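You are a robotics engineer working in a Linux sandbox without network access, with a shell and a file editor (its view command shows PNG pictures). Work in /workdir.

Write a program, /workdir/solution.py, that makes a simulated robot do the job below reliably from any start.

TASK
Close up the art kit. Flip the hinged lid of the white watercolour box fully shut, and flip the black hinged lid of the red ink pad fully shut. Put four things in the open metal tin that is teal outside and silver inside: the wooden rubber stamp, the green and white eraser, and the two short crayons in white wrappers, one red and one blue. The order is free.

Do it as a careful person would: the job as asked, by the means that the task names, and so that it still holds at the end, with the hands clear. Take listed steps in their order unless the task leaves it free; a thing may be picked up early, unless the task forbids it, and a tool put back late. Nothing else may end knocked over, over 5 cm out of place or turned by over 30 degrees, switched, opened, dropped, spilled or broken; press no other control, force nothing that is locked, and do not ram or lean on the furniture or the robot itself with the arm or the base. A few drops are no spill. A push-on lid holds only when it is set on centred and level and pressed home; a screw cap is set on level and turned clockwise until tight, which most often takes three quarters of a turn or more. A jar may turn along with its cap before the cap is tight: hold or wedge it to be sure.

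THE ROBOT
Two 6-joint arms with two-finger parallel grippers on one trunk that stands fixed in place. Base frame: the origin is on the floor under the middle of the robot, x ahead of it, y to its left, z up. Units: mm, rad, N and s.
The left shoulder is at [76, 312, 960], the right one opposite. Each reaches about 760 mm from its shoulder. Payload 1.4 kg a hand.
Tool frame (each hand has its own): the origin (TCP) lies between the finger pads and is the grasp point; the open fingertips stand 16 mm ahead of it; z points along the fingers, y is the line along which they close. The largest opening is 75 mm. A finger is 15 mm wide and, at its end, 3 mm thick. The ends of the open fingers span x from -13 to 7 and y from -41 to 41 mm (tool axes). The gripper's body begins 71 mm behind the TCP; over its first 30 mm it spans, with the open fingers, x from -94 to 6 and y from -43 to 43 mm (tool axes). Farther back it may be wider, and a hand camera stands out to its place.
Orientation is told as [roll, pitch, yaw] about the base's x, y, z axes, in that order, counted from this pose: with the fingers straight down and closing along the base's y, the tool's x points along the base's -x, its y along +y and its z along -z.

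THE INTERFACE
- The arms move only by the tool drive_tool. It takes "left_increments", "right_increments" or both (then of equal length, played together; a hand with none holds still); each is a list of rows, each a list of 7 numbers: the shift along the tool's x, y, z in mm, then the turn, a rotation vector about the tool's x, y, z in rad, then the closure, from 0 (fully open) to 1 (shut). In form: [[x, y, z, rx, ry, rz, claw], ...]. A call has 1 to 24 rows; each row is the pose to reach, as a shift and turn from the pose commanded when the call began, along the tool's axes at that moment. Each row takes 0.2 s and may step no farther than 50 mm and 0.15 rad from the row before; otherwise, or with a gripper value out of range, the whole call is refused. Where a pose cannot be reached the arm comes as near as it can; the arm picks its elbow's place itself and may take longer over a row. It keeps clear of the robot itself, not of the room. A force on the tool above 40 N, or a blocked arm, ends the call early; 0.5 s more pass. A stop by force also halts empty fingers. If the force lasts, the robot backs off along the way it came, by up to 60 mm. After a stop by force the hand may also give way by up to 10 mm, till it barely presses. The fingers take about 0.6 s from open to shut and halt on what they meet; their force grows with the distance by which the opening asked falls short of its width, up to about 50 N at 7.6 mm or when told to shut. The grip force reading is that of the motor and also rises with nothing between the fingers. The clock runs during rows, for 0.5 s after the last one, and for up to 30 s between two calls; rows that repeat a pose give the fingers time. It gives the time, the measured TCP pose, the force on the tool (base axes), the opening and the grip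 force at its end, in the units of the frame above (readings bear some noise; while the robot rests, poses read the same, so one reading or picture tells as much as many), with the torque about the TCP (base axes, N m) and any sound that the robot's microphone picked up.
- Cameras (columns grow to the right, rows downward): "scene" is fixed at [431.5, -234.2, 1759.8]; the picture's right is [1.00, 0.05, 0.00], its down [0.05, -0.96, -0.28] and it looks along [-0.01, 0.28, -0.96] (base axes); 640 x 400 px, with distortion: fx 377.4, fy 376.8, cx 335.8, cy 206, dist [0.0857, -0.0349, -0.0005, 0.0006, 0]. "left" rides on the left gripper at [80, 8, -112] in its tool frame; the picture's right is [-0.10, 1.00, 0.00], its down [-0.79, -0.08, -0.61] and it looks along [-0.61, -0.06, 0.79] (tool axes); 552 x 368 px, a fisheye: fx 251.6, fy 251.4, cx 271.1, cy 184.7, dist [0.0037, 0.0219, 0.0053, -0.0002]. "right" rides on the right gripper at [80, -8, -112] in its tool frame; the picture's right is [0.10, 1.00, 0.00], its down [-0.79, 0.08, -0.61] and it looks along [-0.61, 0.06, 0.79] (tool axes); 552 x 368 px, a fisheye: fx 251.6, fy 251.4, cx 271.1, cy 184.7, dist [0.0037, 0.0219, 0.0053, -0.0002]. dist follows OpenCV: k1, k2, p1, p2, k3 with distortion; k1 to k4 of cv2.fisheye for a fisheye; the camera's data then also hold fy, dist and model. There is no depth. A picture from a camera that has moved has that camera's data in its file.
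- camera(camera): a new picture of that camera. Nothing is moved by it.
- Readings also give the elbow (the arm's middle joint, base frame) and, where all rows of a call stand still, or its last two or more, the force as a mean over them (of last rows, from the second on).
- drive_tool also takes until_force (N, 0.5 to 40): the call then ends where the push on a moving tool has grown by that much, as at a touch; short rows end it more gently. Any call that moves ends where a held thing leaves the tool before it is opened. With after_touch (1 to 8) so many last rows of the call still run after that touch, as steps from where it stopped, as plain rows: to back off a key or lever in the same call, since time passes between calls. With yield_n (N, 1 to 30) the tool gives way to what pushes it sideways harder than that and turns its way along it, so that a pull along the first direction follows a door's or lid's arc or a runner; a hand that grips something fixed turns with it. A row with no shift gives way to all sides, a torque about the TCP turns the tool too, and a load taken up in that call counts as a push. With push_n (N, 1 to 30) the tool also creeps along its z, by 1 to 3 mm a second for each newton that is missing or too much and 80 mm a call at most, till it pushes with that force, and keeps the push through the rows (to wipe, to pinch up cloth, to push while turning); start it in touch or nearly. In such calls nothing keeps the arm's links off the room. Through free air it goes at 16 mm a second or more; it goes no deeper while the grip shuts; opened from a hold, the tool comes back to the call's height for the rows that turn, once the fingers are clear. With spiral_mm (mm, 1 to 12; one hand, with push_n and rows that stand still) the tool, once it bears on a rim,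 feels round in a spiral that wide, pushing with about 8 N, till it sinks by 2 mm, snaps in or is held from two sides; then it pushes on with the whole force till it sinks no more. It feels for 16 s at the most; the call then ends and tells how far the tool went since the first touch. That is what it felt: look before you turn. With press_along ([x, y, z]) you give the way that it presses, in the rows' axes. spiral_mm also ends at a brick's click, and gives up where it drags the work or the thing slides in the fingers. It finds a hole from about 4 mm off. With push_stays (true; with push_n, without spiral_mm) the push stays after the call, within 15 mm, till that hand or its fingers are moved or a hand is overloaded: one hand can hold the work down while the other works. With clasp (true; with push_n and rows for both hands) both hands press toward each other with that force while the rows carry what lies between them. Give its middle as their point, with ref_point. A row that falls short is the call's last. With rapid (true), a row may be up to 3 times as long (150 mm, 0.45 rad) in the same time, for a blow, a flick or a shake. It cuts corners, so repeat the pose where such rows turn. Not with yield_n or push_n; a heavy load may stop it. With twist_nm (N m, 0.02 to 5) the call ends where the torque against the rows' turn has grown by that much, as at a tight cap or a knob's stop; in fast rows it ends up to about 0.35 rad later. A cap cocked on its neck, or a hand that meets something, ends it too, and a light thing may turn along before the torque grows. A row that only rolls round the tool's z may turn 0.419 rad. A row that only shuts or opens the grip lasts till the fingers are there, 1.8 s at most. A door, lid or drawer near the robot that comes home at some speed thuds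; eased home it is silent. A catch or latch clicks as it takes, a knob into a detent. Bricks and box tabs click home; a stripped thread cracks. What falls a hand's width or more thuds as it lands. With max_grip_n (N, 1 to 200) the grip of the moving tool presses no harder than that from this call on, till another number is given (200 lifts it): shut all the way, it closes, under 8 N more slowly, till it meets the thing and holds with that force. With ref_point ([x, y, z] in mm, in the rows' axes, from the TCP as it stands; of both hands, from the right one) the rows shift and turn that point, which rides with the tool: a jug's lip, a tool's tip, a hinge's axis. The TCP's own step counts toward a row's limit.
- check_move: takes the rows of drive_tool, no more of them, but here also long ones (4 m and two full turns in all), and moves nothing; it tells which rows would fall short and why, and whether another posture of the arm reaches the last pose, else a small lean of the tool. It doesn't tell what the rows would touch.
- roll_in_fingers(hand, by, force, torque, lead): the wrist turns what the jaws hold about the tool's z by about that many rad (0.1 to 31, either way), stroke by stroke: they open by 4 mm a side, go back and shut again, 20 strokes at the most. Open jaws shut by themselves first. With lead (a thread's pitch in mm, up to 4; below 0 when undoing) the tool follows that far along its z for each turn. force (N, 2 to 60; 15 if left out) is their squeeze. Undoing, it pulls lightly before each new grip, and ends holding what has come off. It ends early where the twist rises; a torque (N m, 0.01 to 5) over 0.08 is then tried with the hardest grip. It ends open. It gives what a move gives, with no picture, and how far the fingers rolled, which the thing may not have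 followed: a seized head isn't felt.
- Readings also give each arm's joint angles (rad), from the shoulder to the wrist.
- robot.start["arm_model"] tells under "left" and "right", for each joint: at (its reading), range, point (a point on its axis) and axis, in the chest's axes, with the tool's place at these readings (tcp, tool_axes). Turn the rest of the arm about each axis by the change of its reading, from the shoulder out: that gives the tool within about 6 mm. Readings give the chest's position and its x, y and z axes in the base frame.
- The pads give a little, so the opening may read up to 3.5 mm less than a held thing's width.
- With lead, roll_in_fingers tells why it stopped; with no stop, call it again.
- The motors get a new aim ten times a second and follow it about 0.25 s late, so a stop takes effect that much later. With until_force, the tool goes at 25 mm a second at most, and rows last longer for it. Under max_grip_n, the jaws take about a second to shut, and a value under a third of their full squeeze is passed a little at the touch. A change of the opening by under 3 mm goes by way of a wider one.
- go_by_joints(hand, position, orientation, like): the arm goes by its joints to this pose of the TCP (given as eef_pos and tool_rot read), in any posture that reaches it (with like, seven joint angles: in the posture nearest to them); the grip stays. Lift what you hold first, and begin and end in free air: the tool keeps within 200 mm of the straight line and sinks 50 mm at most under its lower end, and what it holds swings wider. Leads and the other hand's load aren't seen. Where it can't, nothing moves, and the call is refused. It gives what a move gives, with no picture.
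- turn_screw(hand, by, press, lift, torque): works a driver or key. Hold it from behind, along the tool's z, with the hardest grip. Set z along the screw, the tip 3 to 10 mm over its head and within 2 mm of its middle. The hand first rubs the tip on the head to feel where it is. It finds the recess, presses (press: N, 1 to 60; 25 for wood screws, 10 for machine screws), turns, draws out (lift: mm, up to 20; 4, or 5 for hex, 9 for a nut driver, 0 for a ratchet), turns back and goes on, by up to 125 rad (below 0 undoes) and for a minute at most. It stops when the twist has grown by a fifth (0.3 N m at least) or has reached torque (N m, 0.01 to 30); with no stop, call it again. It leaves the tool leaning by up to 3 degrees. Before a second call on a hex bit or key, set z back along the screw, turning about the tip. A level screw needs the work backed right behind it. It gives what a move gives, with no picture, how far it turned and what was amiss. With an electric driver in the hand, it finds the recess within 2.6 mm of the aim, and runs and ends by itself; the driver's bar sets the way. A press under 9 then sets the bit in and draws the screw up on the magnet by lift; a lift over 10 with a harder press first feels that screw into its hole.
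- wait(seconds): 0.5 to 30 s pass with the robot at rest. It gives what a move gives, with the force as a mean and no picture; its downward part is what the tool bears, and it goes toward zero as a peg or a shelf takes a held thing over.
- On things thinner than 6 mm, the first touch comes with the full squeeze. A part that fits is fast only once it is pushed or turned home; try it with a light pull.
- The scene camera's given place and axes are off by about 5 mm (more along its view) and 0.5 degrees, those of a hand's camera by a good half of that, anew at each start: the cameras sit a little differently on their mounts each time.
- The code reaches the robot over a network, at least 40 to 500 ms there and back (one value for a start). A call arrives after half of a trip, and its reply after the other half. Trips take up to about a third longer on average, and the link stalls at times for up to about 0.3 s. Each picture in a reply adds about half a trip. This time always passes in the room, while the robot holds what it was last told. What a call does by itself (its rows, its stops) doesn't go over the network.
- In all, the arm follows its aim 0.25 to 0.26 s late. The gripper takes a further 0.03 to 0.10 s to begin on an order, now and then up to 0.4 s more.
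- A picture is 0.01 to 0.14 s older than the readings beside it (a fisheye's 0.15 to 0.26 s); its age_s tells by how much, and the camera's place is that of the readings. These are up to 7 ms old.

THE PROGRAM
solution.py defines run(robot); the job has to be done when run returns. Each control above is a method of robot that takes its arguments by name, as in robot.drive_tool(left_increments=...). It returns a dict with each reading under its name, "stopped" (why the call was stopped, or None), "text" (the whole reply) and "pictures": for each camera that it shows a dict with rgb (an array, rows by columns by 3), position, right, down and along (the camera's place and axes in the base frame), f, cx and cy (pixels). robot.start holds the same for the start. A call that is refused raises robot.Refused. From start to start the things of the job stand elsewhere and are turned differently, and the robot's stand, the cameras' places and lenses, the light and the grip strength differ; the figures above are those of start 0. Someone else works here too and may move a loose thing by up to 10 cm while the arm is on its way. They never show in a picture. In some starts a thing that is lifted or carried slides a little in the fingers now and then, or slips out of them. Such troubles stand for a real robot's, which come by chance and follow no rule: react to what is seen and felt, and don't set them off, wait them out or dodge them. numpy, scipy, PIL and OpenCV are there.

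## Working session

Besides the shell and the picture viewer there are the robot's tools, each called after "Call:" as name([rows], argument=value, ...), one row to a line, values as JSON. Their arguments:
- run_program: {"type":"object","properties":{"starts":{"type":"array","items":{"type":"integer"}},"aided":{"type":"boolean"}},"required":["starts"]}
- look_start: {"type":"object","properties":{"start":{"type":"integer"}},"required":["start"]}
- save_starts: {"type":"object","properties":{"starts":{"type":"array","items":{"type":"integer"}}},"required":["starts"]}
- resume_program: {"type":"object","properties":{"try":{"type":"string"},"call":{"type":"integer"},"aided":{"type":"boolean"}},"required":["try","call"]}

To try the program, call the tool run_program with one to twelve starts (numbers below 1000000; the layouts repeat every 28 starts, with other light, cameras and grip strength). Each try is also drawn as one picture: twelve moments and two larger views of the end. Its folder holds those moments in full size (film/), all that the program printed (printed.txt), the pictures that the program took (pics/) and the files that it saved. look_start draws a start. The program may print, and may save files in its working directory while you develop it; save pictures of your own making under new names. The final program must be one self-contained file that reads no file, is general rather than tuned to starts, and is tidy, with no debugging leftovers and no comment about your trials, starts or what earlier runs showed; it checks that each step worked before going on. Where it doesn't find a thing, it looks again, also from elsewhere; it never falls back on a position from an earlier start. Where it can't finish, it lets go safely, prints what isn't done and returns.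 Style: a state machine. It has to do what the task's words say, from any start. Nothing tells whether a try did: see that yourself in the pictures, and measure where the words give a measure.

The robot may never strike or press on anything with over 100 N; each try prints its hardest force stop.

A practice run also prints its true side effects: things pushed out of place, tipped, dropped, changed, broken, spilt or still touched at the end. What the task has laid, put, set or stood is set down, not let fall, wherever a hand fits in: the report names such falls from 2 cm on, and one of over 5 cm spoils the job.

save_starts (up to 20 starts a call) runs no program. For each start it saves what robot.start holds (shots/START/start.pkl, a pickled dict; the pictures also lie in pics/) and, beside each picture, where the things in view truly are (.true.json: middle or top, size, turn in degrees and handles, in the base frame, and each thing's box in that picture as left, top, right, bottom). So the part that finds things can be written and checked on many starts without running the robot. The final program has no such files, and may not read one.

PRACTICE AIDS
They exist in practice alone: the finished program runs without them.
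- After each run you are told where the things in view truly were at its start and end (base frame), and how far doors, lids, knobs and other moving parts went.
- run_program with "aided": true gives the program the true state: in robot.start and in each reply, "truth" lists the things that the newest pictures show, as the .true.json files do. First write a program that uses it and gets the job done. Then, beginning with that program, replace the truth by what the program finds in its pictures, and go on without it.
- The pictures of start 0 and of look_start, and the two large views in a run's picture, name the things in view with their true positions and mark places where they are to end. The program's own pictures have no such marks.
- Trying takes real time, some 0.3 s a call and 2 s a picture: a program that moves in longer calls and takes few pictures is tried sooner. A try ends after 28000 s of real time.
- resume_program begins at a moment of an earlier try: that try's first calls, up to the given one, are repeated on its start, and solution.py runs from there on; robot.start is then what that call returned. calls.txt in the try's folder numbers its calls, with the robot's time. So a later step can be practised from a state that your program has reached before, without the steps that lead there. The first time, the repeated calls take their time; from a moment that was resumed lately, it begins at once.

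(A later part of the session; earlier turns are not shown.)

```bash
cd /workdir && cat src/a_shapes.py src/b_view.py
```

```text
"""Closes up the art kit: shuts the paint box and the ink pad and puts four things in the tin.

Things are found by matching coloured 3D shapes to the pictures. The scene camera gives a map of
the table; each hand picture is matched to the table's pattern on that map, which tells where the
hand truly is. Lengths are in mm and angles in rad, in the base frame as the map shows it.
"""
from contextlib import suppress
from dataclasses import dataclass
from functools import lru_cache
from itertools import product

import cv2
import numpy as np
from scipy.spatial.transform import Rotation

TABLE_Z = 750.0
WORK_AREA = ((280.0, 715.0), (-620.0, 660.0))
UP = np.array([0.0, 0.0, 1.0])

TIN, PAINT_BOX, INK_PAD = "tin", "paint box", "ink pad"
STAMP, ERASER, BLUE_CRAYON, RED_CRAYON = "stamp", "eraser", "blue crayon", "red crayon"
LOOSE_THINGS = (STAMP, ERASER, BLUE_CRAYON, RED_CRAYON)
JOBS = (STAMP, PAINT_BOX, BLUE_CRAYON, INK_PAD, ERASER, RED_CRAYON)


# ---------------------------------------------------------------------------------- geometry

def grid(*axes):
    """All combinations of the given coordinates, one in each row."""
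    return np.stack(np.meshgrid(*axes, indexing="ij"), -1).reshape(-1, len(axes)).astype(float)


def outline(half_x, half_y, z, step):
    """Points along the sides of a level rectangle."""
    xs, ys = (np.linspace(-h, h, int(2 * h / step) + 3)[1:-1] for h in (half_x, half_y))
    return np.vstack([grid(xs, [-half_y, half_y], z), grid([-half_x, half_x], ys, z)])


def circle(radius, z, count=16):
    angles = np.linspace(0, 2 * np.pi, count, endpoint=False)
    return np.c_[radius * np.cos(angles), radius * np.sin(angles), np.full(count, z)]


def turned(points, yaw):
    """The points turned about the vertical; yaw broadcasts against them."""
    x, y, z = np.moveaxis(np.asarray(points, float), -1, 0)
    c, s = np.cos(yaw), np.sin(yaw)
    return np.stack(np.broadcast_arrays(c * x - s * y, s * x + c * y, z), -1)


def ramp(value, zero_at, one_at):
    return np.clip((value - zero_at) / (one_at - zero_at), 0, 1)


# ------------------------------------------------------------------------------------ shapes

@dataclass(frozen=True)
class Grip:
    """How a shape is taken: across its y axis, at `middle` over its foot, with the fingertips
    `depth` beyond that. The grasp may shift along x, and come from `turns` directions."""
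    width: float
    middle: float
    depth: float
    shifts: tuple = (0.0,)
    turns: int = 2


@dataclass(frozen=True)
class Roll:
    """How a tipped shape is turned toward upright: the hand, at `yaw`, takes it across `width`
    and lifts its far side."""
    width: float
    yaw: float


@dataclass(frozen=True)
class Lid:
    """A lid hinged along x at y = hinge; it is pushed at `radius` from the hinge."""
    hinge: float
    radius: float


@dataclass(frozen=True, eq=False)
class Shape:
    """A thing in one way of resting, in its own frame, whose origin is the middle of its foot.

    parts: (colour, points) that a picture must show; the first point of the first part seeds the
    search. solids: boxes (low corner, high corner) that it fills. step: the search's spacing.
    printed: whether a line of print runs along its top, where that tells two ways apart.
    """
    parts: list
    solids: list
    step: float = 4.0
    printed: bool = None
    grip: Grip = None
    roll: Roll = None
    lid: Lid = None

    @property
    def size(self):
        return np.abs(np.array(self.solids)[..., :2]).max()

    @property
    def height(self):
        return np.array(self.solids)[..., 2].max()

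    def parts_at(self, height):
        """The parts that count when the foot is at this height."""
        return [part for part in self.parts if part[0] != "table" or height < TABLE_Z + 1]


def block(half_x, half_y, top, bottom=0.0):
    return (-half_x, -half_y, bottom), (half_x, half_y, top)


def crayon(colour):
    return Shape(
        [(colour, grid([35, 33, 38, 41], [0, -1, 1], 4)),
         ("pale", grid(np.linspace(-36, 26, 9), [-2, 2], 4)),
         (colour, grid([-44, -42], [-1.5, 1.5], 4)),
         ("not " + colour, np.vstack([grid([-52, 52], [-3, 0, 3], 4),
                                      grid([-43, 34, 42], [-9, 9], 4)])),
         ("table", grid(np.linspace(-36, 30, 8), [-8.5, 8.5], 4))],
        [block(46, 4, 8)], step=2, grip=Grip(8, 4, 4, shifts=(0, -12, 12, -22, 22)))


def eraser(width, height, **traits):
    half = width / 2
    rim = outline(35, half + 4, height, 8)
    return Shape(
        [("green", grid([-10, -26, -18, -3, 4], [3.5 - half, half - 3.5], height)),
         ("pale", grid([12, 20, 28], [3 - half, 0, half - 3], height)),
         ("not green", np.vstack([rim, grid([12, 20], [4 - half, half - 4], height)])),
         ("table", np.vstack([rim, rim * [1, 1, 0]]))],
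        [block(31, half, height)], step=3, grip=Grip(width, height / 2, 6, shifts=(0, -10, 10)), **traits)


def standing_stamp():
    return Shape(
        [("wood", np.vstack([circle(0, 57, 1), circle(9.5, 57)])),
         ("wood", outline(23, 9, 16, 6)),
         ("not wood", circle(17, 57)),
         ("not wood", outline(30, 16.5, [4, 16], 7)),
         ("table", outline(33, 19, 8, 9))],
        [block(26, 12.5, 17), block(7, 7, 46, 17), block(12, 12, 68, 45)],
        step=3, grip=Grip(25, 57, 27, turns=12))


def lying_stamp(width, height, droop):
    """The stamp on one side of its base. Its handle points along x and droops to the ground."""
    middle = height / 2 * np.cos(droop) + 8.5 * np.sin(droop)

    def lean(points):
        return Rotation.from_rotvec([0, droop, 0]).apply(points) + middle * UP

    def box(*spans):
        corners = lean(grid(*spans))
        return corners.min(0), corners.max(0)

    knob = lean([48.5, 0, 0])
    across, upward = (np.linspace(3 - size / 2, size / 2 - 3, size // 10 + 1) for size in (width, height))
    return Shape(
        [("wood", np.vstack([knob + circle(0, 0, 1), knob + circle(9, 0, 8), lean(grid([16, 22, 28, 34], 0, 0))])),
         ("wood", lean(grid([-2, 5], across, height / 2))),
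         ("wood or red", lean(grid([-3, 6], across[[0, -1]], upward))),
         ("not wood", np.vstack([knob + circle(16, 0), lean(grid([14, 19, 24, 29], [-10, 10], 0))])),
         ("not wood", lean(outline(13, width / 2 + 4, [-height / 2, 0, height / 2], 7))),
         ("table", lean(outline(16, width / 2 + 7, 0, 9)))],
        [box([-8.5, 8.5], [-width / 2, width / 2], [-height / 2, height / 2]),
         box([8, 38], [-7, 7], [-7, 7]), (knob - 12, knob + 12)],
        step=3, grip=Grip(width, middle, 8), roll=Roll(width, 0))


def open_lid(half_x, hinge, length, tilt):
    """A lid that stands `tilt` past upright, as a stack of slices."""
    heights = np.linspace(0, length, 5)
    return [((-half_x, hinge + low * tilt, 8 + low), (half_x, hinge + 11 + high * tilt, 8 + high))
            for low, high in zip(heights, heights[1:])]


def open_paint_box():
    pans = np.linspace(-62.5, 62.5, 6)

    def pan(columns, rows):
        return (grid(pans[columns], rows, 12)[:, None] + grid([0, -7, 7], [0, -8, 8], 0)).reshape(-1, 3)

    return Shape(
        [("red", pan([2], -14.5)),
         ("blue", pan([5], -14.5)),
         ("green", pan([1, 2], 14.5)),
         ("vivid", pan([0, 1, 3, 4], [-14.5, 14.5])),
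         ("pale", np.vstack([grid(np.linspace(-75, 75, 11), -30, 12),
                             grid([-78, 78], [-20, -10, 0, 10, 20], 12)])),
         ("table", outline(88, 39, 12, 14))],
        [block(82, 33, 12), *open_lid(82, 33, 67, 0.09)],
        step=5, lid=Lid(hinge=34, radius=54))


def open_ink_pad():
    along = np.linspace(-47, 47, 7)
    lid = np.vstack([grid(along, 41 + 0.18 * h, 8 + h) for h in (12, 26, 40, 52)])
    return Shape(
        [("red", grid([0, -24, 24, -48, 48], [-18, -28, -9, 0, 9, 18, 28], 12)),
         ("not red", outline(56, 37, 12, 10)),
         ("black", lid),
         ("table", outline(64, 44, 12, 14))],
        [block(55, 36, 12), *open_lid(55, 36, 72, 0.18)],
        step=4, lid=Lid(hinge=36, radius=58))


def tin_sides(offset, step):
    """Points along the four sides of the tin's rim, `offset` outside it."""
    xs, ys = np.arange(-96, 97, step), np.arange(-80, 81, step)
    return ([grid(xs, side * (98 + offset), 56) for side in (-1, 1)]
            + [grid(side * (115 + offset), ys, 56) for side in (-1, 1)])


def tin():
    walls = [((-116, -99, 0), (116, -96, 56)), ((-116, 96, 0), (116, 99, 56)),
             ((-116, -99, 0), (-113, 99, 56)), ((113, -99, 0), (116, 99, 56))]
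    return Shape(
        [("silver", grid([0, -70, 70], [0, -55, 55], 56)),
         *[("not silver", side) for side in tin_sides(7, 16)],
         ("silver", np.vstack(tin_sides(-5, 16)))],
        walls, step=6)


SHUT_SHAPES = {PAINT_BOX: Shape([], [block(82, 34, 20)]), INK_PAD: Shape([], [block(55, 37, 20)])}
SHAPES = {
    TIN: [tin()],
    PAINT_BOX: [open_paint_box()],
    INK_PAD: [open_ink_pad()],
    STAMP: [standing_stamp(), lying_stamp(52, 25, 0), lying_stamp(25, 52, 0.32)],
    ERASER: [eraser(22, 12, printed=True), eraser(22, 12, printed=False, roll=Roll(62, np.pi / 2)),
             eraser(12, 22, roll=Roll(62, np.pi / 2))],
    BLUE_CRAYON: [crayon("blue")],
    RED_CRAYON: [crayon("red")],
}


@dataclass
class Placed:
    """A shape at its place in the room."""
    shape: Shape
    foot: np.ndarray
    yaw: float
    score: float = 1.0

    def to_room(self, points):
        return turned(points, self.yaw) + self.foot

    def to_own(self, points):
        return turned(points - self.foot, -self.yaw)

    def distance(self, points):
        """How near the points (last axis but one) come to the thing."""
        own = self.to_own(points)[..., None, :]
        low, high = np.moveaxis(np.array(self.shape.solids, float), 1, 0)
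        return np.linalg.norm(np.maximum(np.maximum(low - own, own - high), 0), axis=-1).min((-1, -2))


# ------------------------------------------------------------------------------------ seeing

FOUND, SURE, CERTAIN, PERFECT = 0.72, 0.85, 0.9, 0.96
UNKNOWN = 0.35
TABLE_TINT = np.array([1.03, 0.975, 0.995])


class View:
    """A picture that can be read at points of the room."""

    def __init__(self, picture):
        self.picture = picture
        self.rgb = picture["rgb"].astype(np.float32)
        self.position = np.array(picture["position"], float)
        self.axes = np.array([picture["right"], picture["down"], picture["along"]], float).T
        self.clear = np.ones(self.rgb.shape[:2], np.float32)
        self.colours = {}

    def pixels(self, points):
        picture, k = self.picture, self.picture["dist"]
        x, y, z = np.moveaxis((points - self.position) @ self.axes, -1, 0)
        if picture["model"] == "fisheye":
            radius = np.hypot(x, y) + 1e-9
            angle = np.minimum(np.arctan2(radius, z), 1.6)
            scale = angle * np.polyval([*k[::-1], 1], angle ** 2) / radius
            u, v = x * scale, y * scale
        else:
            x, y = x / z, y / z
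            r2 = x * x + y * y
            scale = np.polyval([k[4], k[1], k[0], 1], np.minimum(r2, 1.5))
            u = x * scale + 2 * k[2] * x * y + k[3] * (r2 + 2 * x * x)
            v = y * scale + 2 * k[3] * x * y + k[2] * (r2 + 2 * y * y)
        return np.stack([picture["f"] * u + picture["cx"], picture["fy"] * v + picture["cy"]], -1)

    def hide(self, bodies):
        """Marks as unseen what the given point clouds cover, and the lens's dark corners."""
        rows, columns = np.indices(self.clear.shape)
        off_centre = np.hypot(columns - self.picture["cx"], rows - self.picture["cy"])
        self.clear[off_centre > 1.1 * self.picture["f"]] = 0
        for body in bodies:
            cv2.fillConvexPoly(self.clear, cv2.convexHull(self.pixels(body).astype(np.int32)), 0)
        self.clear = cv2.erode(self.clear, np.ones((13, 13)))

    def read(self, image, points, outside=0.0):
        """The image's values where the points appear."""
        at = self.pixels(points).reshape(-1, 2).astype(np.float32)
        block_of_rows = np.resize(at, (len(at) // 256 + 1, 256, 2))
        values = cv2.remap(image, block_of_rows, None, cv2.INTER_LINEAR, borderValue=outside)
        return values.reshape(-1, *image.shape[2:])[:len(at)].reshape(points.shape[:-1] + image.shape[2:])

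    def classify(self, table_points):
        """Sorts the pixels into colours, taking the bare table as the measure of light and cast."""
        seen = table_points[self.read(self.clear, table_points) > 0.99]
        samples = self.read(self.rgb, seen) if len(seen) > 50 else self.rgb[self.clear > 0]
        grey = samples.mean(1)
        level = np.percentile(grey, 35)
        table = samples[np.abs(grey - level) <= 0.35 * level].mean(0) + 1e-3
        gain = TABLE_TINT / table
        rgb = np.minimum(self.rgb * gain, 255 * gain.min()).astype(np.float32)
        r, g, b = np.moveaxis(rgb, -1, 0)
        high, low = rgb.max(2), rgb.min(2)
        scale, lit = high + 0.5, ramp(high, 0.7, 1.3)
        chroma = lit * (high - low) / scale
        warmth = (g - b) / np.maximum(r - b, 0.1)
        glare = ramp(r / (255 * gain.min()), 0.9, 1.0)
        self.grey, self.whiteness = rgb.mean(2), low
        self.colours = {
            "dark": ramp(high, 2.4, 1.5) * ramp(chroma, 0.35, 0.2),
            "silver": ramp(low, 1.4, 2.0) * ramp(chroma, 0.3, 0.18),
            "pale": ramp(low, 1.5, 2.6) * ramp(chroma, 0.35, 0.2),
            "vivid": ramp(chroma, 0.2, 0.4),
            "red": lit * ramp((r - g - np.abs(g - b)) / scale, 0.08, 0.25),
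            "green": lit * ramp((g - np.maximum(r, b)) / np.minimum(scale, 3.5), 0.06, 0.17),
            "blue": lit * ramp((b - np.maximum(r, g)) / scale, 0.06, 0.18),
            "wood": (ramp((r - b) / scale + 0.1 * glare, 0.16, 0.28) * ramp(chroma, 0.75, 0.62)
                     * ramp(r, 1.2, 1.9) * ramp(warmth, 0.2, 0.35) * ramp(warmth - glare, 0.9, 0.75)),
            "black": 0.5 * ramp(chroma, 0.4, 0.2) + 0.5 * ramp(rgb.mean(2), 0.9, 0.55),
        }
        self.plain = self.colours["dark"] * self.clear * (self.grey > 0.4)
        for name, share in list(self.colours.items()):
            for key, value in ((name, share), ("not " + name, 1 - share)):
                self.colours[key] = np.where(self.clear > 0, value, UNKNOWN).astype(np.float32)
        self.colours["table"] = self.colours["dark"]
        self.colours["wood or red"] = np.maximum(self.colours["wood"], self.colours["red"])

    def rate(self, shape, poses):
        """For each pose (x, y, z, yaw), how well the shape's parts show their colours."""
        feet, yaws = poses[:, None, :3], poses[:, 3:]
        eye = turned(self.position - feet, -yaws)
        parts, scores = shape.parts_at(poses[0, 2]), np.ones(len(poses))
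        low, high = np.array(shape.solids, float).transpose(1, 0, 2)[:, :, None, None]
        for colour, points in parts:
            places = turned(points, yaws) + feet
            values = self.read(self.colours[colour], places, UNKNOWN)
            weights = 0.15 + 0.85 * self.read(self.clear, places)
            near, far = (low - points) / (eye - points + 1e-6), (high - points) / (eye - points + 1e-6)
            enter, leave = np.minimum(near, far).max(-1), np.maximum(near, far).min(-1)
            if colour == "table" or colour.startswith("not "):
                weights[(enter < leave).any(0)] = 0.02
            else:
                embedded = ((low < points) & (points < high)).all(-1).any(0)
                weights[((0 < enter) & (enter < leave)).any(0) & ~embedded] = 0.02
            scores *= (values * weights).sum(1) / weights.sum(1)
        return scores ** (1 / len(parts))

    def candidates(self, shape, spots):
        """The likeliest poses with the shape's seed over one of the spots, judged by a few points."""
        colour, seed = shape.parts[0][0], shape.parts[0][1][0]
        spots = spots[self.read(self.colours[colour], spots + seed[2] * UP) > UNKNOWN - 0.02]
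        if not len(spots):
            return np.zeros((0, 4))
        found = []
        for yaw in np.arange(0, 2 * np.pi, 1.6 * shape.step / shape.size):
            feet, scores = spots - turned(seed * [1, 1, 0], yaw), np.ones(len(spots))
            for colour, points in shape.parts_at(spots[0, 2]):
                few = turned(points[np.linspace(0, len(points) - 1, min(len(points), 9)).astype(int)], yaw)
                shares = self.read(self.colours[colour], feet[:, None] + few, UNKNOWN).mean(1)
                feet, scores = feet[shares > 0.2], (scores * shares)[shares > 0.2]
            best = np.argsort(-scores)[:20]
            found.append(np.c_[feet[best], np.full(len(best), yaw)])
        return np.vstack(found)

    def refine(self, shape, pose):
        """The best fit of the shape close to the pose."""
        for step in shape.step * np.array([0.8, 0.4, 0.3]):
            offsets = np.arange(-2, 3) * step
            near = pose + grid(offsets, offsets, 0, offsets / shape.size)
            scores = self.rate(shape, near)
            pose = np.average(near, axis=0, weights=np.exp((scores - scores.max()) * 100))
        fit = Placed(shape, pose[:3], pose[3], scores.max())
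        if shape.printed is not None and self.shows_print(fit) is (not shape.printed):
            fit.score *= 0.8
        return fit

    def shows_print(self, thing):
        """Whether a bright line runs along the middle of the eraser's sleeve; None if that is hidden."""
        sleeve = thing.to_room(grid(np.arange(-8, 9), np.arange(-24, 0, 2), 12)[:, [1, 0, 2]])
        if self.read(self.clear, sleeve).mean() < 0.9:
            return None
        lines = self.read(self.whiteness, sleeve).reshape(17, -1).mean(1)
        return bool(lines[4:-4].max() > 1.17 * max(lines[:8].min(), lines[9:].min()))

    def search(self, shape, spots):
        """Up to three distinct fits of the shape on the spots."""
        poses, fits = self.candidates(shape, spots), []
        scores = self.rate(shape, poses) if len(poses) else np.zeros(0)
        while len(fits) < 3 and scores.max(initial=0) > max([0.4] + [fit.score - 0.15 for fit in fits]):
            pose = poses[scores.argmax()]
            fits.append(self.refine(shape, pose))
            others = ((np.linalg.norm(poses[:, :2] - pose[:2], axis=1) > shape.size / 2)
                      | (np.cos(poses[:, 3] - pose[3]) < 0.8))
            poses, scores = poses[others], scores[others]
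        return fits

    def shows_rim(self, tin_place):
        """Whether bright edges run where the tin's rim is thought to be."""
        high, low = (spread(self.whiteness, np.ones((5, 5))) for spread in (cv2.dilate, cv2.erode))
        edges = ramp(high / (low + 0.1), 1.2, 1.5) * ramp(high, 1.3, 1.8)
        shares = []
        for sides in zip(*(tin_sides(offset, 8) for offset in range(-8, 9))):
            lines = tin_place.to_room(np.array(sides))
            seen = self.read(self.clear, lines)
            if seen[8].sum() >= 7:
                shares.append(((self.read(edges, lines) * seen).sum(1) / (seen.sum(1) + 1e-6)).max())
        return len(shares) < 2 or np.mean(shares) > 0.85


class TableMap:
    """The mottled pattern of the bare table as the scene camera shows it, seen from straight above."""
    CELL, PATCH = 2.0, 13
    POINTS = np.stack(np.meshgrid(np.arange(260, 900, CELL), np.arange(-720, 760, CELL), TABLE_Z,
                                  indexing="ij"), -1)[:, :, 0]

    def __init__(self, view):
        view.classify(grid(np.arange(420, 700, 6), np.arange(-500, 500, 6), TABLE_Z))
        self.shade, self.bare = self.flatten(view)
        self.bare_points = self.POINTS[::3, ::3][self.bare[::3, ::3] > 0]
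        self.edge = self.near_edge(view)
        clear = (cv2.blur(self.bare, (55, 55)) > 0.85) & (self.inside(self.POINTS) > 60)
        self.open_spots = self.POINTS[::12, ::12][clear[::12, ::12]]

    @staticmethod
    def near_edge(view):
        """The table's near edge, as its x at y = 0 and its slope: the line where the picture turns dark."""
        lines, ys = grid(np.arange(*WORK_AREA[0], 1.5), np.linspace(-0.06, 0.06, 25)), np.arange(-500, 501, 20)
        points = np.stack(np.broadcast_arrays(lines[:, :1] + lines[:, 1:] * ys, ys, TABLE_Z), -1)
        before, beyond = (view.read(view.colours["dark"], points + [step, 0, 0]).mean(1) for step in (-4, 4))
        contrast = beyond - before
        return np.average(lines, axis=0, weights=np.exp(60 * (contrast - contrast.max())))

    def inside(self, points):
        """How far beyond the table's near edge the points lie."""
        return points[..., 0] - self.edge[0] - self.edge[1] * points[..., 1]

    def flatten(self, view):
        shade = np.log(view.read(cv2.GaussianBlur(view.grey, (0, 0), 0.8), self.POINTS) + 0.1)
        bare = view.read(cv2.erode(view.plain, np.ones((3, 3))), self.POINTS) > 0.8
        return shade, cv2.erode(bare.astype(np.float32), np.ones((5, 5)))

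    @staticmethod
    def pattern(shade, bare):
        fine, broad = (cv2.GaussianBlur(shade * bare, (0, 0), s) / (cv2.GaussianBlur(bare, (0, 0), s) + 1e-4)
                       for s in (1.2, 7))
        return np.tanh(10 * (fine - broad) * bare)

    def matches(self, view, reach):
        """Where the view puts patches of the table, and how far from there the map has them."""
        view.classify(self.bare_points)
        shade, bare = self.flatten(view)
        known = self.bare
        if reach < 8:
            known = bare = bare * self.bare
        seen, mapped = self.pattern(shade, bare), self.pattern(self.shade, known)
        half, wide = self.PATCH, self.PATCH + reach
        cover = cv2.blur(bare * self.bare, (2 * half + 1, 2 * half + 1))
        rays = self.POINTS - view.position
        usable = (cover > 0.5) & (np.linalg.norm(rays[..., :2], axis=-1) < -1.9 * rays[..., 2])
        places, shifts = [], []
        for i, j in np.argwhere(usable[wide:-wide:7, wide:-wide:7]) * 7 + wide:
            fit = cv2.matchTemplate(mapped[i - wide:i + wide + 1, j - wide:j + wide + 1],
                                    seen[i - half:i + half + 1, j - half:j + half + 1], cv2.TM_CCOEFF_NORMED)
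            a, b = np.unravel_index(fit.argmax(), fit.shape)
            if fit[a, b] > 0.45 and 0 < a < 2 * reach and 0 < b < 2 * reach:
                peak = [(low - high) / (2 * (low - 2 * top + high) - 1e-9)
                        for low, top, high in (fit[a - 1:a + 2, b], fit[a, b - 1:b + 2])]
                places.append(self.POINTS[i, j])
                shifts.append((np.array([a, b]) - reach + peak) * self.CELL)
        return np.array(places), np.array(shifts)
```

```bash
cd /workdir && cat src/c_arm.py src/d_plan.py
```

```text
# -------------------------------------------------------------------------------------- arms

TIP_AHEAD = 16.0
FULL_OPENING = 75.0
GRIP_FORCE = 22.0
TOOL_DOWN = np.diag([-1.0, 1.0, -1.0])
JOINT_FRICTION = np.array([3.5, 12.0, 7.0, 5.0, 6.0, 5.0]) / 1000
JOINT_SAG = np.array([0.0, 1.5, -5.0, 2.0, 0.0, 0.0]) / 1000
# The elbow stays well bent, since a stretched arm follows its commands badly.
JOINT_MARGINS = np.array([[0.06, -0.06], [0.06, -0.06], [0.665, -0.06], [0.11, -0.11], [0.06, -0.06], [0.06, -0.06]])


class Setback(Exception):
    """A step did not go as planned."""


def attitude(yaw, pitch=0.0, roll=0.0):
    """Tool axes. Pitch below 0 points the fingers away from the camera; roll tilts the closing line."""
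    return Rotation.from_euler("yxz", [pitch, roll, yaw]).as_matrix() @ TOOL_DOWN


def turn_between(axes, goal):
    return Rotation.from_matrix(goal @ axes.T).as_rotvec()


@lru_cache(maxsize=None)
def hand_bodies(opening):
    """Points on the two fingers, the gripper's body and its camera, in tool axes from between the fingertips."""
    fingers = ([], [])
    for back in np.arange(0, 79, 6):
        far_side = np.interp(back, [0, 55, 78], [-6, -54, -94])
        thickness = np.interp(back, [0, 25, 40, 60, 78], [3, 6, 12, 19, 25])
        across = np.linspace(far_side, 7, 2 + back // 20)
        for finger, side in zip(fingers, (-1, 1)):
            finger.append(grid(across, side * (opening / 2 + np.array([0, thickness])), -back))
    half_width = max(50.0, opening / 2 + 25)
    body = grid(np.linspace(-94, 9, 6), np.linspace(-half_width, half_width, 5), [-73, -100, -130])
    camera = grid([30, 55, 75, 98], [-20, 20], [-120, -145])
    return np.vstack(fingers[0]), np.vstack(fingers[1]), body, camera


class Arm:
    """One arm. Its poses are (fingertip, tool axes) on the map, corrected for what its joints misread."""

    def __init__(self, robot, side):
        self.robot, self.side = robot, side
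        start = robot.start
        model = start["arm_model"][side]
        chest, origin = np.array(start["chest axes"]).T, np.array(start["chest position"])
        self.moving = [i for i, (low, high) in enumerate(model["range"]) if high > low]
        self.home, self.limits = np.array(model["at"])[self.moving], np.array(model["range"])[self.moving]
        self.pivots = np.array(model["point"])[self.moving] @ chest.T + origin
        self.joint_axes = np.array(model["axis"])[self.moving] @ chest.T
        self.joint_axes /= np.linalg.norm(self.joint_axes, axis=1)[:, None]
        self.home_axes = chest @ np.array(model["tool_axes"]).T
        self.home_tip = chest @ model["tcp"] + origin + TIP_AHEAD * self.home_axes[:, 2]
        self.take(start)
        self.restart_from_reading()
        self.in_step, self.parked = True, False
        self.asked_opening, self.load = self.opening, []
        camera = View(start["pictures"][side])
        tcp, axes = self.commanded
        self.camera_offset = axes.T @ (camera.position - tcp) - [0, 0, TIP_AHEAD]
        self.camera_axes = axes.T @ camera.axes
        self.error = np.zeros(9)
        self.doubt = np.diag([0.03] * 6 + [10, 10, 3]) ** 2
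        self.calibrated_at = self.joints

    def take(self, reply):
        self.reply = reply
        self.joints = np.array(reply[self.side + "_joint angles"])[self.moving]
        self.opening = reply[self.side + "_opening"]

    def restart_from_reading(self):
        rotation = Rotation.from_euler("xyz", self.reply[self.side + "_tool_rot"]).as_matrix()
        self.commanded = np.array(self.reply[self.side + "_eef_pos"]), rotation @ TOOL_DOWN
        self.aim, self.lead = self.joints, np.zeros(6)

    # Kinematics

    def chain(self, joints, error):
        """Fingertip, tool axes, and each joint's pivot and axis. error: six joint offsets and a shift."""
        turns = Rotation.from_rotvec(self.joint_axes * (joints + error[:6] - self.home)[:, None]).as_matrix()
        rotation, shift, pivots, axes = np.eye(3), error[6:], [], []
        for pivot, axis, turn in zip(self.pivots, self.joint_axes, turns):
            pivots.append(rotation @ pivot + shift)
            axes.append(rotation @ axis)
            shift, rotation = shift + rotation @ (pivot - turn @ pivot), rotation @ turn
        return rotation @ self.home_tip + shift, rotation @ self.home_axes, np.array(pivots), np.array(axes)

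    def pose(self, joints=None):
        return self.chain(self.joints if joints is None else joints, self.error)[:2]

    def as_read(self, joints):
        """The TCP pose that the robot reads at these joint angles."""
        tip, axes = self.chain(joints, np.zeros(9))[:2]
        return tip - TIP_AHEAD * axes[:, 2], axes

    def solve(self, tip, axes, joints=None):
        """Joint angles for the pose; out of range, the place counts for more than the attitude."""
        joints = self.home if joints is None else joints
        low, high = (self.limits + JOINT_MARGINS).T
        for _ in range(30):
            at, now, pivots, joint_axes = self.chain(joints, self.error)
            miss = np.r_[tip - at, 60 * turn_between(now, axes)]
            jacobian = np.r_[np.cross(joint_axes, at - pivots).T, 60 * joint_axes.T]
            step = np.linalg.solve(jacobian.T @ jacobian + 30 * np.eye(6), jacobian.T @ miss)
            jacobian[:, ((joints <= low) & (step < 0)) | ((joints >= high) & (step > 0))] = 0
            step = np.linalg.solve(jacobian.T @ jacobian + 30 * np.eye(6), jacobian.T @ miss)
            joints = np.clip(joints + step / max(1, np.abs(step).max() / 0.5), low, high)
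            if np.abs(step).max() < 5e-4:
                break
        return joints

    def reaches(self, tip, axes, tilt=0.01):
        at, now = self.pose(self.solve(tip, axes))
        return np.linalg.norm(at - tip) < 2 and np.linalg.norm(turn_between(now, axes)) < tilt

    def radius(self, point):
        """How far out from the shoulder the point lies."""
        return np.linalg.norm((point - self.pivots[0])[..., :2], axis=-1)

    def bearing(self, point):
        """The yaw at which the arm faces the point."""
        away = np.asarray(point) - self.pivots[0]
        return np.arctan2(away[..., 1], away[..., 0])

    # Moving

    def move(self, *poses, opening=None, pace=32.0):
        """Takes the fingertip in straight lines through the poses, `pace` mm in each row."""
        if opening is not None:
            self.asked_opening = opening
        self.parked = False
        stations = [self.commanded]
        for goal_tip, goal_axes in poses:
            first, first_tip = self.aim, self.pose(self.aim)[0]
            last = self.solve(goal_tip, goal_axes)
            last_tip = self.pose(last)[0]
            count = int(max(np.linalg.norm(last_tip - first_tip) / pace, np.abs(last - first).max() / 0.1)) + 1
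            for share in np.arange(1, count + 1) / count:
                between = first + share * (last - first)
                joints = self.solve(first_tip + share * (last_tip - first_tip), self.pose(between)[1], between)
                # Each joint trails its command by its friction, so the command leads by as much.
                self.lead = np.clip(self.lead + 2 * (joints - self.aim), -JOINT_FRICTION, JOINT_FRICTION)
                self.aim = joints
                stations.append(self.as_read(joints + self.lead + JOINT_SAG))
        rows = []
        for (tcp, axes), (next_tcp, next_axes) in zip(stations, stations[1:] + stations[-1:]):
            shift, turn = next_tcp - tcp, turn_between(axes, next_axes)
            count = int(max(np.linalg.norm(shift) / 44, np.linalg.norm(turn) / 0.135)) + 1
            rows += [(tcp + share * shift, Rotation.from_rotvec(share * turn).as_matrix() @ axes)
                     for share in np.arange(1, count + 1) / count]
        for i in range(0, len(rows), 20):
            self.drive(rows[i:i + 20])

    def drive(self, poses):
        tcp, axes = self.commanded
        claw = 1 - self.asked_opening / FULL_OPENING
        rows = [[*map(float, axes.T @ (to - tcp)), *map(float, axes.T @ turn_between(axes, facing)), claw]
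                for to, facing in poses]
        try:
            self.take(self.robot.drive_tool(**{self.side + "_increments": rows}, max_grip_n=GRIP_FORCE))
            trouble = self.reply["stopped"] or ("out of reach" in self.reply["text"] and "out of reach")
        except self.robot.Refused as refusal:
            trouble = str(refusal)
        self.commanded = poses[-1]
        if trouble:
            self.restart_from_reading()
            self.in_step = False
            raise Setback(trouble)

    def set_fingers(self, opening):
        self.asked_opening = opening
        self.drive([self.commanded] * 2)

    def rise(self, height, **options):
        tip, axes = self.pose(self.aim)
        if tip[2] < height:
            self.move((np.r_[tip[:2], height], axes), **options)

    def shortfall(self):
        """How far the fingertip is above where it was sent."""
        return self.pose()[0][2] - self.pose(self.aim)[0][2]

    def touch_down(self, tip, axes):
        """Lowers the hand until it rests on something, and tells how far above `tip` that is."""
        self.move((tip + 13 * UP, axes), pace=14)
        trailing = self.shortfall()
        if trailing < 8:
            for depth in (5, 11, 17):
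                self.move((tip - depth * UP, axes), pace=6)
                if self.shortfall() > trailing + 3.5:
                    break
        return self.pose()[0][2] - tip[2]

    def park(self):
        """Goes beside the table, out of the scene camera's way."""
        if self.parked:
            return
        side = np.sign(self.pivots[0, 1])
        beside = np.array([200.0, 480 * side, 985.0]), attitude(0.87 * side, -0.17)
        for _ in range(2):
            with suppress(Setback):
                self.rise(TRAVEL_Z)
                self.move(beside, pace=36)
                break
        if not self.in_step:
            # A stop leaves the commanded pose unknown; a move by joints sets it anew.
            self.aim, self.lead = self.solve(*beside), np.zeros(6)
            tcp, axes = self.commanded = self.as_read(self.aim)
            like = np.array(self.reply[self.side + "_joint angles"])
            like[self.moving] = self.aim
            angles = Rotation.from_matrix(axes @ TOOL_DOWN).as_euler("xyz")
            self.take(self.robot.go_by_joints(hand=self.side, position=tcp.tolist(), orientation=angles.tolist(),
                                              like=like.tolist()))
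            self.in_step = True
        self.parked = True

    # Looking

    def look(self, table_map, picture=None, joints=None):
        """The hand camera's view, from where the table's pattern shows the camera to be."""
        if picture is None:
            picture, joints = self.robot.camera(camera=self.side)["pictures"][self.side], self.joints
        view = View(picture)
        self.place_camera(view, joints)
        tip, axes = self.pose(joints)
        view.hide([body @ axes.T + tip for body in (*hand_bodies(self.opening)[:3], *self.load)])
        travel = np.linalg.norm(joints - self.calibrated_at)
        before = self.error
        doubt = self.doubt + np.diag([0.002 + 0.008 * travel] * 6 + [0.5 + 1.5 * travel] * 3) ** 2
        for reach, tolerance in ((24, 5.0), (5, 2.5), (3, 2.0)):
            places, shifts = table_map.matches(view, reach)
            fit = len(places) >= 10 and self.fit_error(view, joints, places, shifts, before, doubt, tolerance)
            self.error = fit[0] if fit else before
            self.place_camera(view, joints)
            if not fit:
                break
        else:
            self.doubt, self.calibrated_at = fit[1], joints
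        view.classify(table_map.bare_points)
        return view

    def place_camera(self, view, joints):
        tip, axes = self.pose(joints)
        view.position, view.axes = tip + axes @ self.camera_offset, axes @ self.camera_axes

    def fit_error(self, view, joints, places, shifts, before, doubt, tolerance):
        """The arm's error and its covariance that best explain the patches' shifts; None if too few agree."""
        pivots, joint_axes = self.chain(joints, self.error)[2:]
        motion = np.concatenate([np.cross(joint_axes, places[:, None] - pivots),
                                 np.tile(np.eye(3), (len(places), 1, 1))], axis=1)
        rays = (places - view.position)[:, None]
        effect = (motion - rays * motion[..., 2:] / rays[..., 2:])[..., :2].transpose(0, 2, 1)
        shifts = shifts + effect @ (self.error - before)
        belief = np.linalg.inv(doubt)

        def estimate(weights):
            information = belief + np.einsum("n,nij,nik->jk", weights, effect, effect)
            change = np.linalg.solve(information, np.einsum("n,nij,ni->j", weights, effect, shifts))
            return change, np.linalg.norm(shifts - effect @ change, axis=1), information

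        random = np.random.default_rng(0)
        trials = [estimate(1.0 * (random.permutation(len(places)) < 3)) for _ in range(150)]
        change, misses, information = max(trials, key=lambda trial: (trial[1] < tolerance).sum())
        for _ in range(5):
            change, misses, information = estimate(0.25 / (1 + (1.5 * misses / tolerance) ** 2) ** 2)
        if (misses < tolerance).sum() >= max(10, 0.25 * len(places)):
            return before + change, np.linalg.inv(information)
        return None


# ---------------------------------------------------------------------------------- planning

TRAVEL_Z = TABLE_Z + 118
TIN_FLOOR, TIN_INSIDE = 4.0, np.array([113.0, 96.0])
ROLL_PITCHES = np.radians([32, -44])
YAWS = np.radians(np.arange(0, 360, 22.5))


class Grasp:
    """A hand pose on a thing, in the thing's own frame, with the fingers open `gap` wider than its `width`.
    It is raised as far as needed to keep the hand above the ground."""

    def __init__(self, tip, axes, width, gap):
        self.tip, self.axes, self.width = tip, axes, width
        self.opening = min(width + gap, FULL_OPENING)
        self.tip = tip + max(0.0, -self.hand()[:, 2].min()) * UP

    def on(self, thing):
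        return thing.to_room(self.tip), turned(self.axes.T, thing.yaw).T

    def hand(self):
        return np.vstack(hand_bodies(self.opening)) @ self.axes.T + self.tip

    def lowest_ends(self):
        """The corners of the fingertips that come down on the ground; none if they stay above it."""
        ends = grid([-6, 7], [-self.opening / 2, self.opening / 2], 0) @ self.axes.T + self.tip
        return ends[ends[:, 2] < 3.5]

    def load(self, shape):
        """The corners of the held shape's solids in tool axes."""
        return [(grid(*zip(low, high)) - self.tip) @ self.axes for low, high in shape.solids]

    def release(self):
        return Grasp(self.tip, self.axes, self.width, 14)


def clearance(points, obstacles):
    """How near each set of points comes to the obstacles, up to 30 mm."""
    nearest = np.full(points.shape[:-2], 30.0)
    for thing in obstacles:
        if np.linalg.norm(points[..., :2] - thing.foot[:2], axis=-1).min() < 190:
            nearest = np.minimum(nearest, thing.distance(points))
    return nearest


def twist(arm, tip, axes):
    """How far the wrist must roll from facing outward."""
    return np.abs((np.arctan2(-axes[..., 1, 0], -axes[..., 0, 0]) - arm.bearing(tip) + np.pi) % (2 * np.pi) - np.pi)


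def plan_grasp(arm, thing, destinations, obstacles, table_map):
    """The handiest grasp that clears the obstacles and lets the arm set the thing down at a destination.
    The fingers should come down on the table, since beside it they would catch on its edge as they shut."""
    grip, options = thing.shape.grip, []
    beside = [other for other in obstacles if other.foot[2] + other.shape.height > thing.foot[2] + 1]
    for turn, pitch, roll, shift, gap in product(range(grip.turns), (-10, -20, -30, 2, 15),
                                                 (0, -8, 8, -15, 15, -22, 22), grip.shifts, (28, 16, 12)):
        axes = attitude(2 * np.pi * turn / grip.turns, np.radians(pitch), np.radians(roll))
        grasp = Grasp([shift, 0, grip.middle] + axes @ [0.3 * grip.depth, 0, grip.depth], axes, grip.width, gap)
        wrist = twist(arm, *grasp.on(thing))
        if wrist < 2.1:
            room = clearance(thing.to_room(grasp.hand()), beside)
            change = np.linalg.norm(turn_between(arm.pose()[1], grasp.on(thing)[1]))
            footing = table_map.inside(thing.to_room(grasp.lowest_ends())).min(initial=6)
            cost = (abs(pitch + 10) / 20 + abs(roll) / 7 + abs(shift) / 12 + (28 - gap) ** 2 / 120
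                    + 0.6 * wrist + 0.6 * min(change, 1) + 0.6 * max(0, 13 - room) + 1.2 * (6 - footing))
            if room > 1.5:
                options.append((cost, grasp))
    best, least, leans = None, np.inf, []
    for cost, grasp in sorted(options, key=lambda option: option[0]):
        if cost >= least or (best and len(leans) > 5):
            break
        tip, axes = grasp.on(thing)
        if any(np.allclose(grasp.axes[2], lean) for lean in leans):
            continue
        if arm.reaches(tip, axes) and arm.reaches(tip + 50 * UP, axes, 0.05):
            leans.append(grasp.axes[2])
            place, room = plan_setting(arm, thing.shape, grasp, destinations, obstacles)
            cost += 0.5 * max(0, 12 - room)
            if place and cost < least:
                best, least = grasp, cost
    return best


def plan_setting(arm, shape, grasp, destinations, obstacles):
    """A free place for the held shape, on the arm's own side, and the room around it.
    destinations: for each yaw of the shape, the spots on which it may be set."""
    low, high = np.array(shape.solids)[:, 0].min(0), np.array(shape.solids)[:, 1].max(0)
    hand = grasp.release().hand()
    load = outline(*(high - low)[:2] / 2, 2, 8) + (low + high) * [0.5, 0.5, 0]
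    points = np.vstack([hand[hand[:, 2] < 85], load, grid([low[0], high[0]], [low[1], high[1]], 2)])
    options = []
    for yaw, spots in destinations.items():
        wrist = twist(arm, spots, turned(grasp.axes.T, yaw).T)
        if wrist.min() < 2.0:
            room = clearance(spots[:, None] + turned(points, yaw), obstacles)
            costs = 0.6 * np.maximum(0, 15 - room) + arm.radius(spots) / 60 + 0.5 * wrist
            options += [(costs[i], Placed(shape, spots[i], yaw), room[i]) for i in np.flatnonzero(room > 4)]
    too_far = {}
    for _, place, room in sorted(options, key=lambda option: option[0]):
        tip, axes = grasp.on(place)
        if arm.radius(tip) < too_far.get(place.yaw, np.inf):
            if arm.reaches(tip, axes, 0.04) and arm.reaches(np.r_[tip[:2], TRAVEL_Z], axes, 0.3):
                return place, room
            too_far[place.yaw] = arm.radius(tip) - 8
    return None, 0.0


@lru_cache(maxsize=None)
def roll_grasps(shape):
    """The grasps before and after a turn that brings a tipped shape most of the way onto its next face."""
    middle = shape.grip.middle * UP
    first, last = (attitude(shape.roll.yaw, pitch) for pitch in ROLL_PITCHES)
    before = Grasp(middle + 5 * first[:, 2], first, shape.roll.width, 28)
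    tip = middle + last @ first.T @ (before.tip - middle)
    lowest = (np.vstack(before.load(shape)) @ last.T + tip)[:, 2].min()
    return before, Grasp(tip - lowest * UP, last, shape.roll.width, 28)


def can_roll(arm, thing, obstacles, table_map, margin=8):
    """Whether the arm has the room and the reach to roll the thing where it lies."""
    grasps = roll_grasps(thing.shape)
    poses = [grasp.on(thing) for grasp in grasps]
    if twist(arm, *poses[0]) > 1.9 - margin / 100 or table_map.inside(thing.foot) < 40 + margin:
        return False
    swept = thing.to_room(np.vstack([grasp.hand() for grasp in grasps]))
    return (swept[:, 0].max() + margin < WORK_AREA[0][1] and clearance(swept, obstacles) > margin
            and all(arm.reaches(tip + height * UP, axes, 0.04 - margin / 600)
                    for tip, axes in poses for height in (0, 50)))


def roll_destinations(arm, shape, obstacles, table_map):
    """For each yaw, the nearest open spot at which the arm can roll the shape."""
    spots = sorted(table_map.open_spots[arm.radius(table_map.open_spots) < 560], key=arm.radius)
    found = {}
    for yaw, spot in product(YAWS, spots):
        if yaw not in found and can_roll(arm, Placed(shape, spot, yaw), obstacles, table_map, margin=18):
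            found[yaw] = spot[None]
    return found


def plan_views(arm, point, tin_place):
    """Poses above a point in the tin, first those from which the camera looks in past the walls."""
    def cost(pose):
        camera = tin_place.to_own(pose[0] + pose[1] @ arm.camera_offset)
        outside = (np.abs(camera[:2]) - TIN_INSIDE).max()
        return max(outside, 15) + 10 * np.linalg.norm(turn_between(arm.pose()[1], pose[1]))

    tip = np.r_[point[:2], TRAVEL_Z]
    turns = np.linspace(-1.8, 1.8, 7)
    return sorted((arm.pose(arm.solve(tip, attitude(arm.bearing(tip) + turn))) for turn in turns), key=cost)


def plan_sweep(arm, box, obstacles):
    """Fingertip places that start behind the lid and follow it down, and the tool axes for them."""
    lid, options = box.shape.lid, []
    angles = np.radians([92, 78, 64, 50, 36, 22, 10, 0])
    ahead = lid.radius * np.cos(angles) - 12 * np.sin(angles)
    heights = 8 + lid.radius * np.sin(angles) + 12 * np.cos(angles)
    hand = np.vstack(hand_bodies(0))
    for shift, behind, turn, pitch in product((0, -15, 15, -30, 30), (38, 46, 54), range(0, 360, 30), (-20, -10, -30)):
        path = box.to_room(np.c_[np.full(9, shift), lid.hinge - np.r_[-behind, ahead], np.r_[heights[0], heights]])
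        axes = attitude(box.yaw + np.radians(turn), np.radians(pitch))
        wrist = twist(arm, path[-1], axes)
        if wrist < 1.7:
            swept = path[:, None] + hand @ axes.T
            room = min(clearance(swept, obstacles).min(), box.distance(swept[0]))
            cost = abs(shift) / 15 + abs(pitch + 20) / 15 + wrist + behind / 50 + 0.6 * max(0, 14 - room)
            options.append((cost, path, axes))
    for _, path, axes in sorted(options, key=lambda option: option[0]):
        if all(arm.reaches(tip, axes, 0.05) for tip in (path[0] + 30 * UP, path[-1])):
            return path, axes
    return None
```

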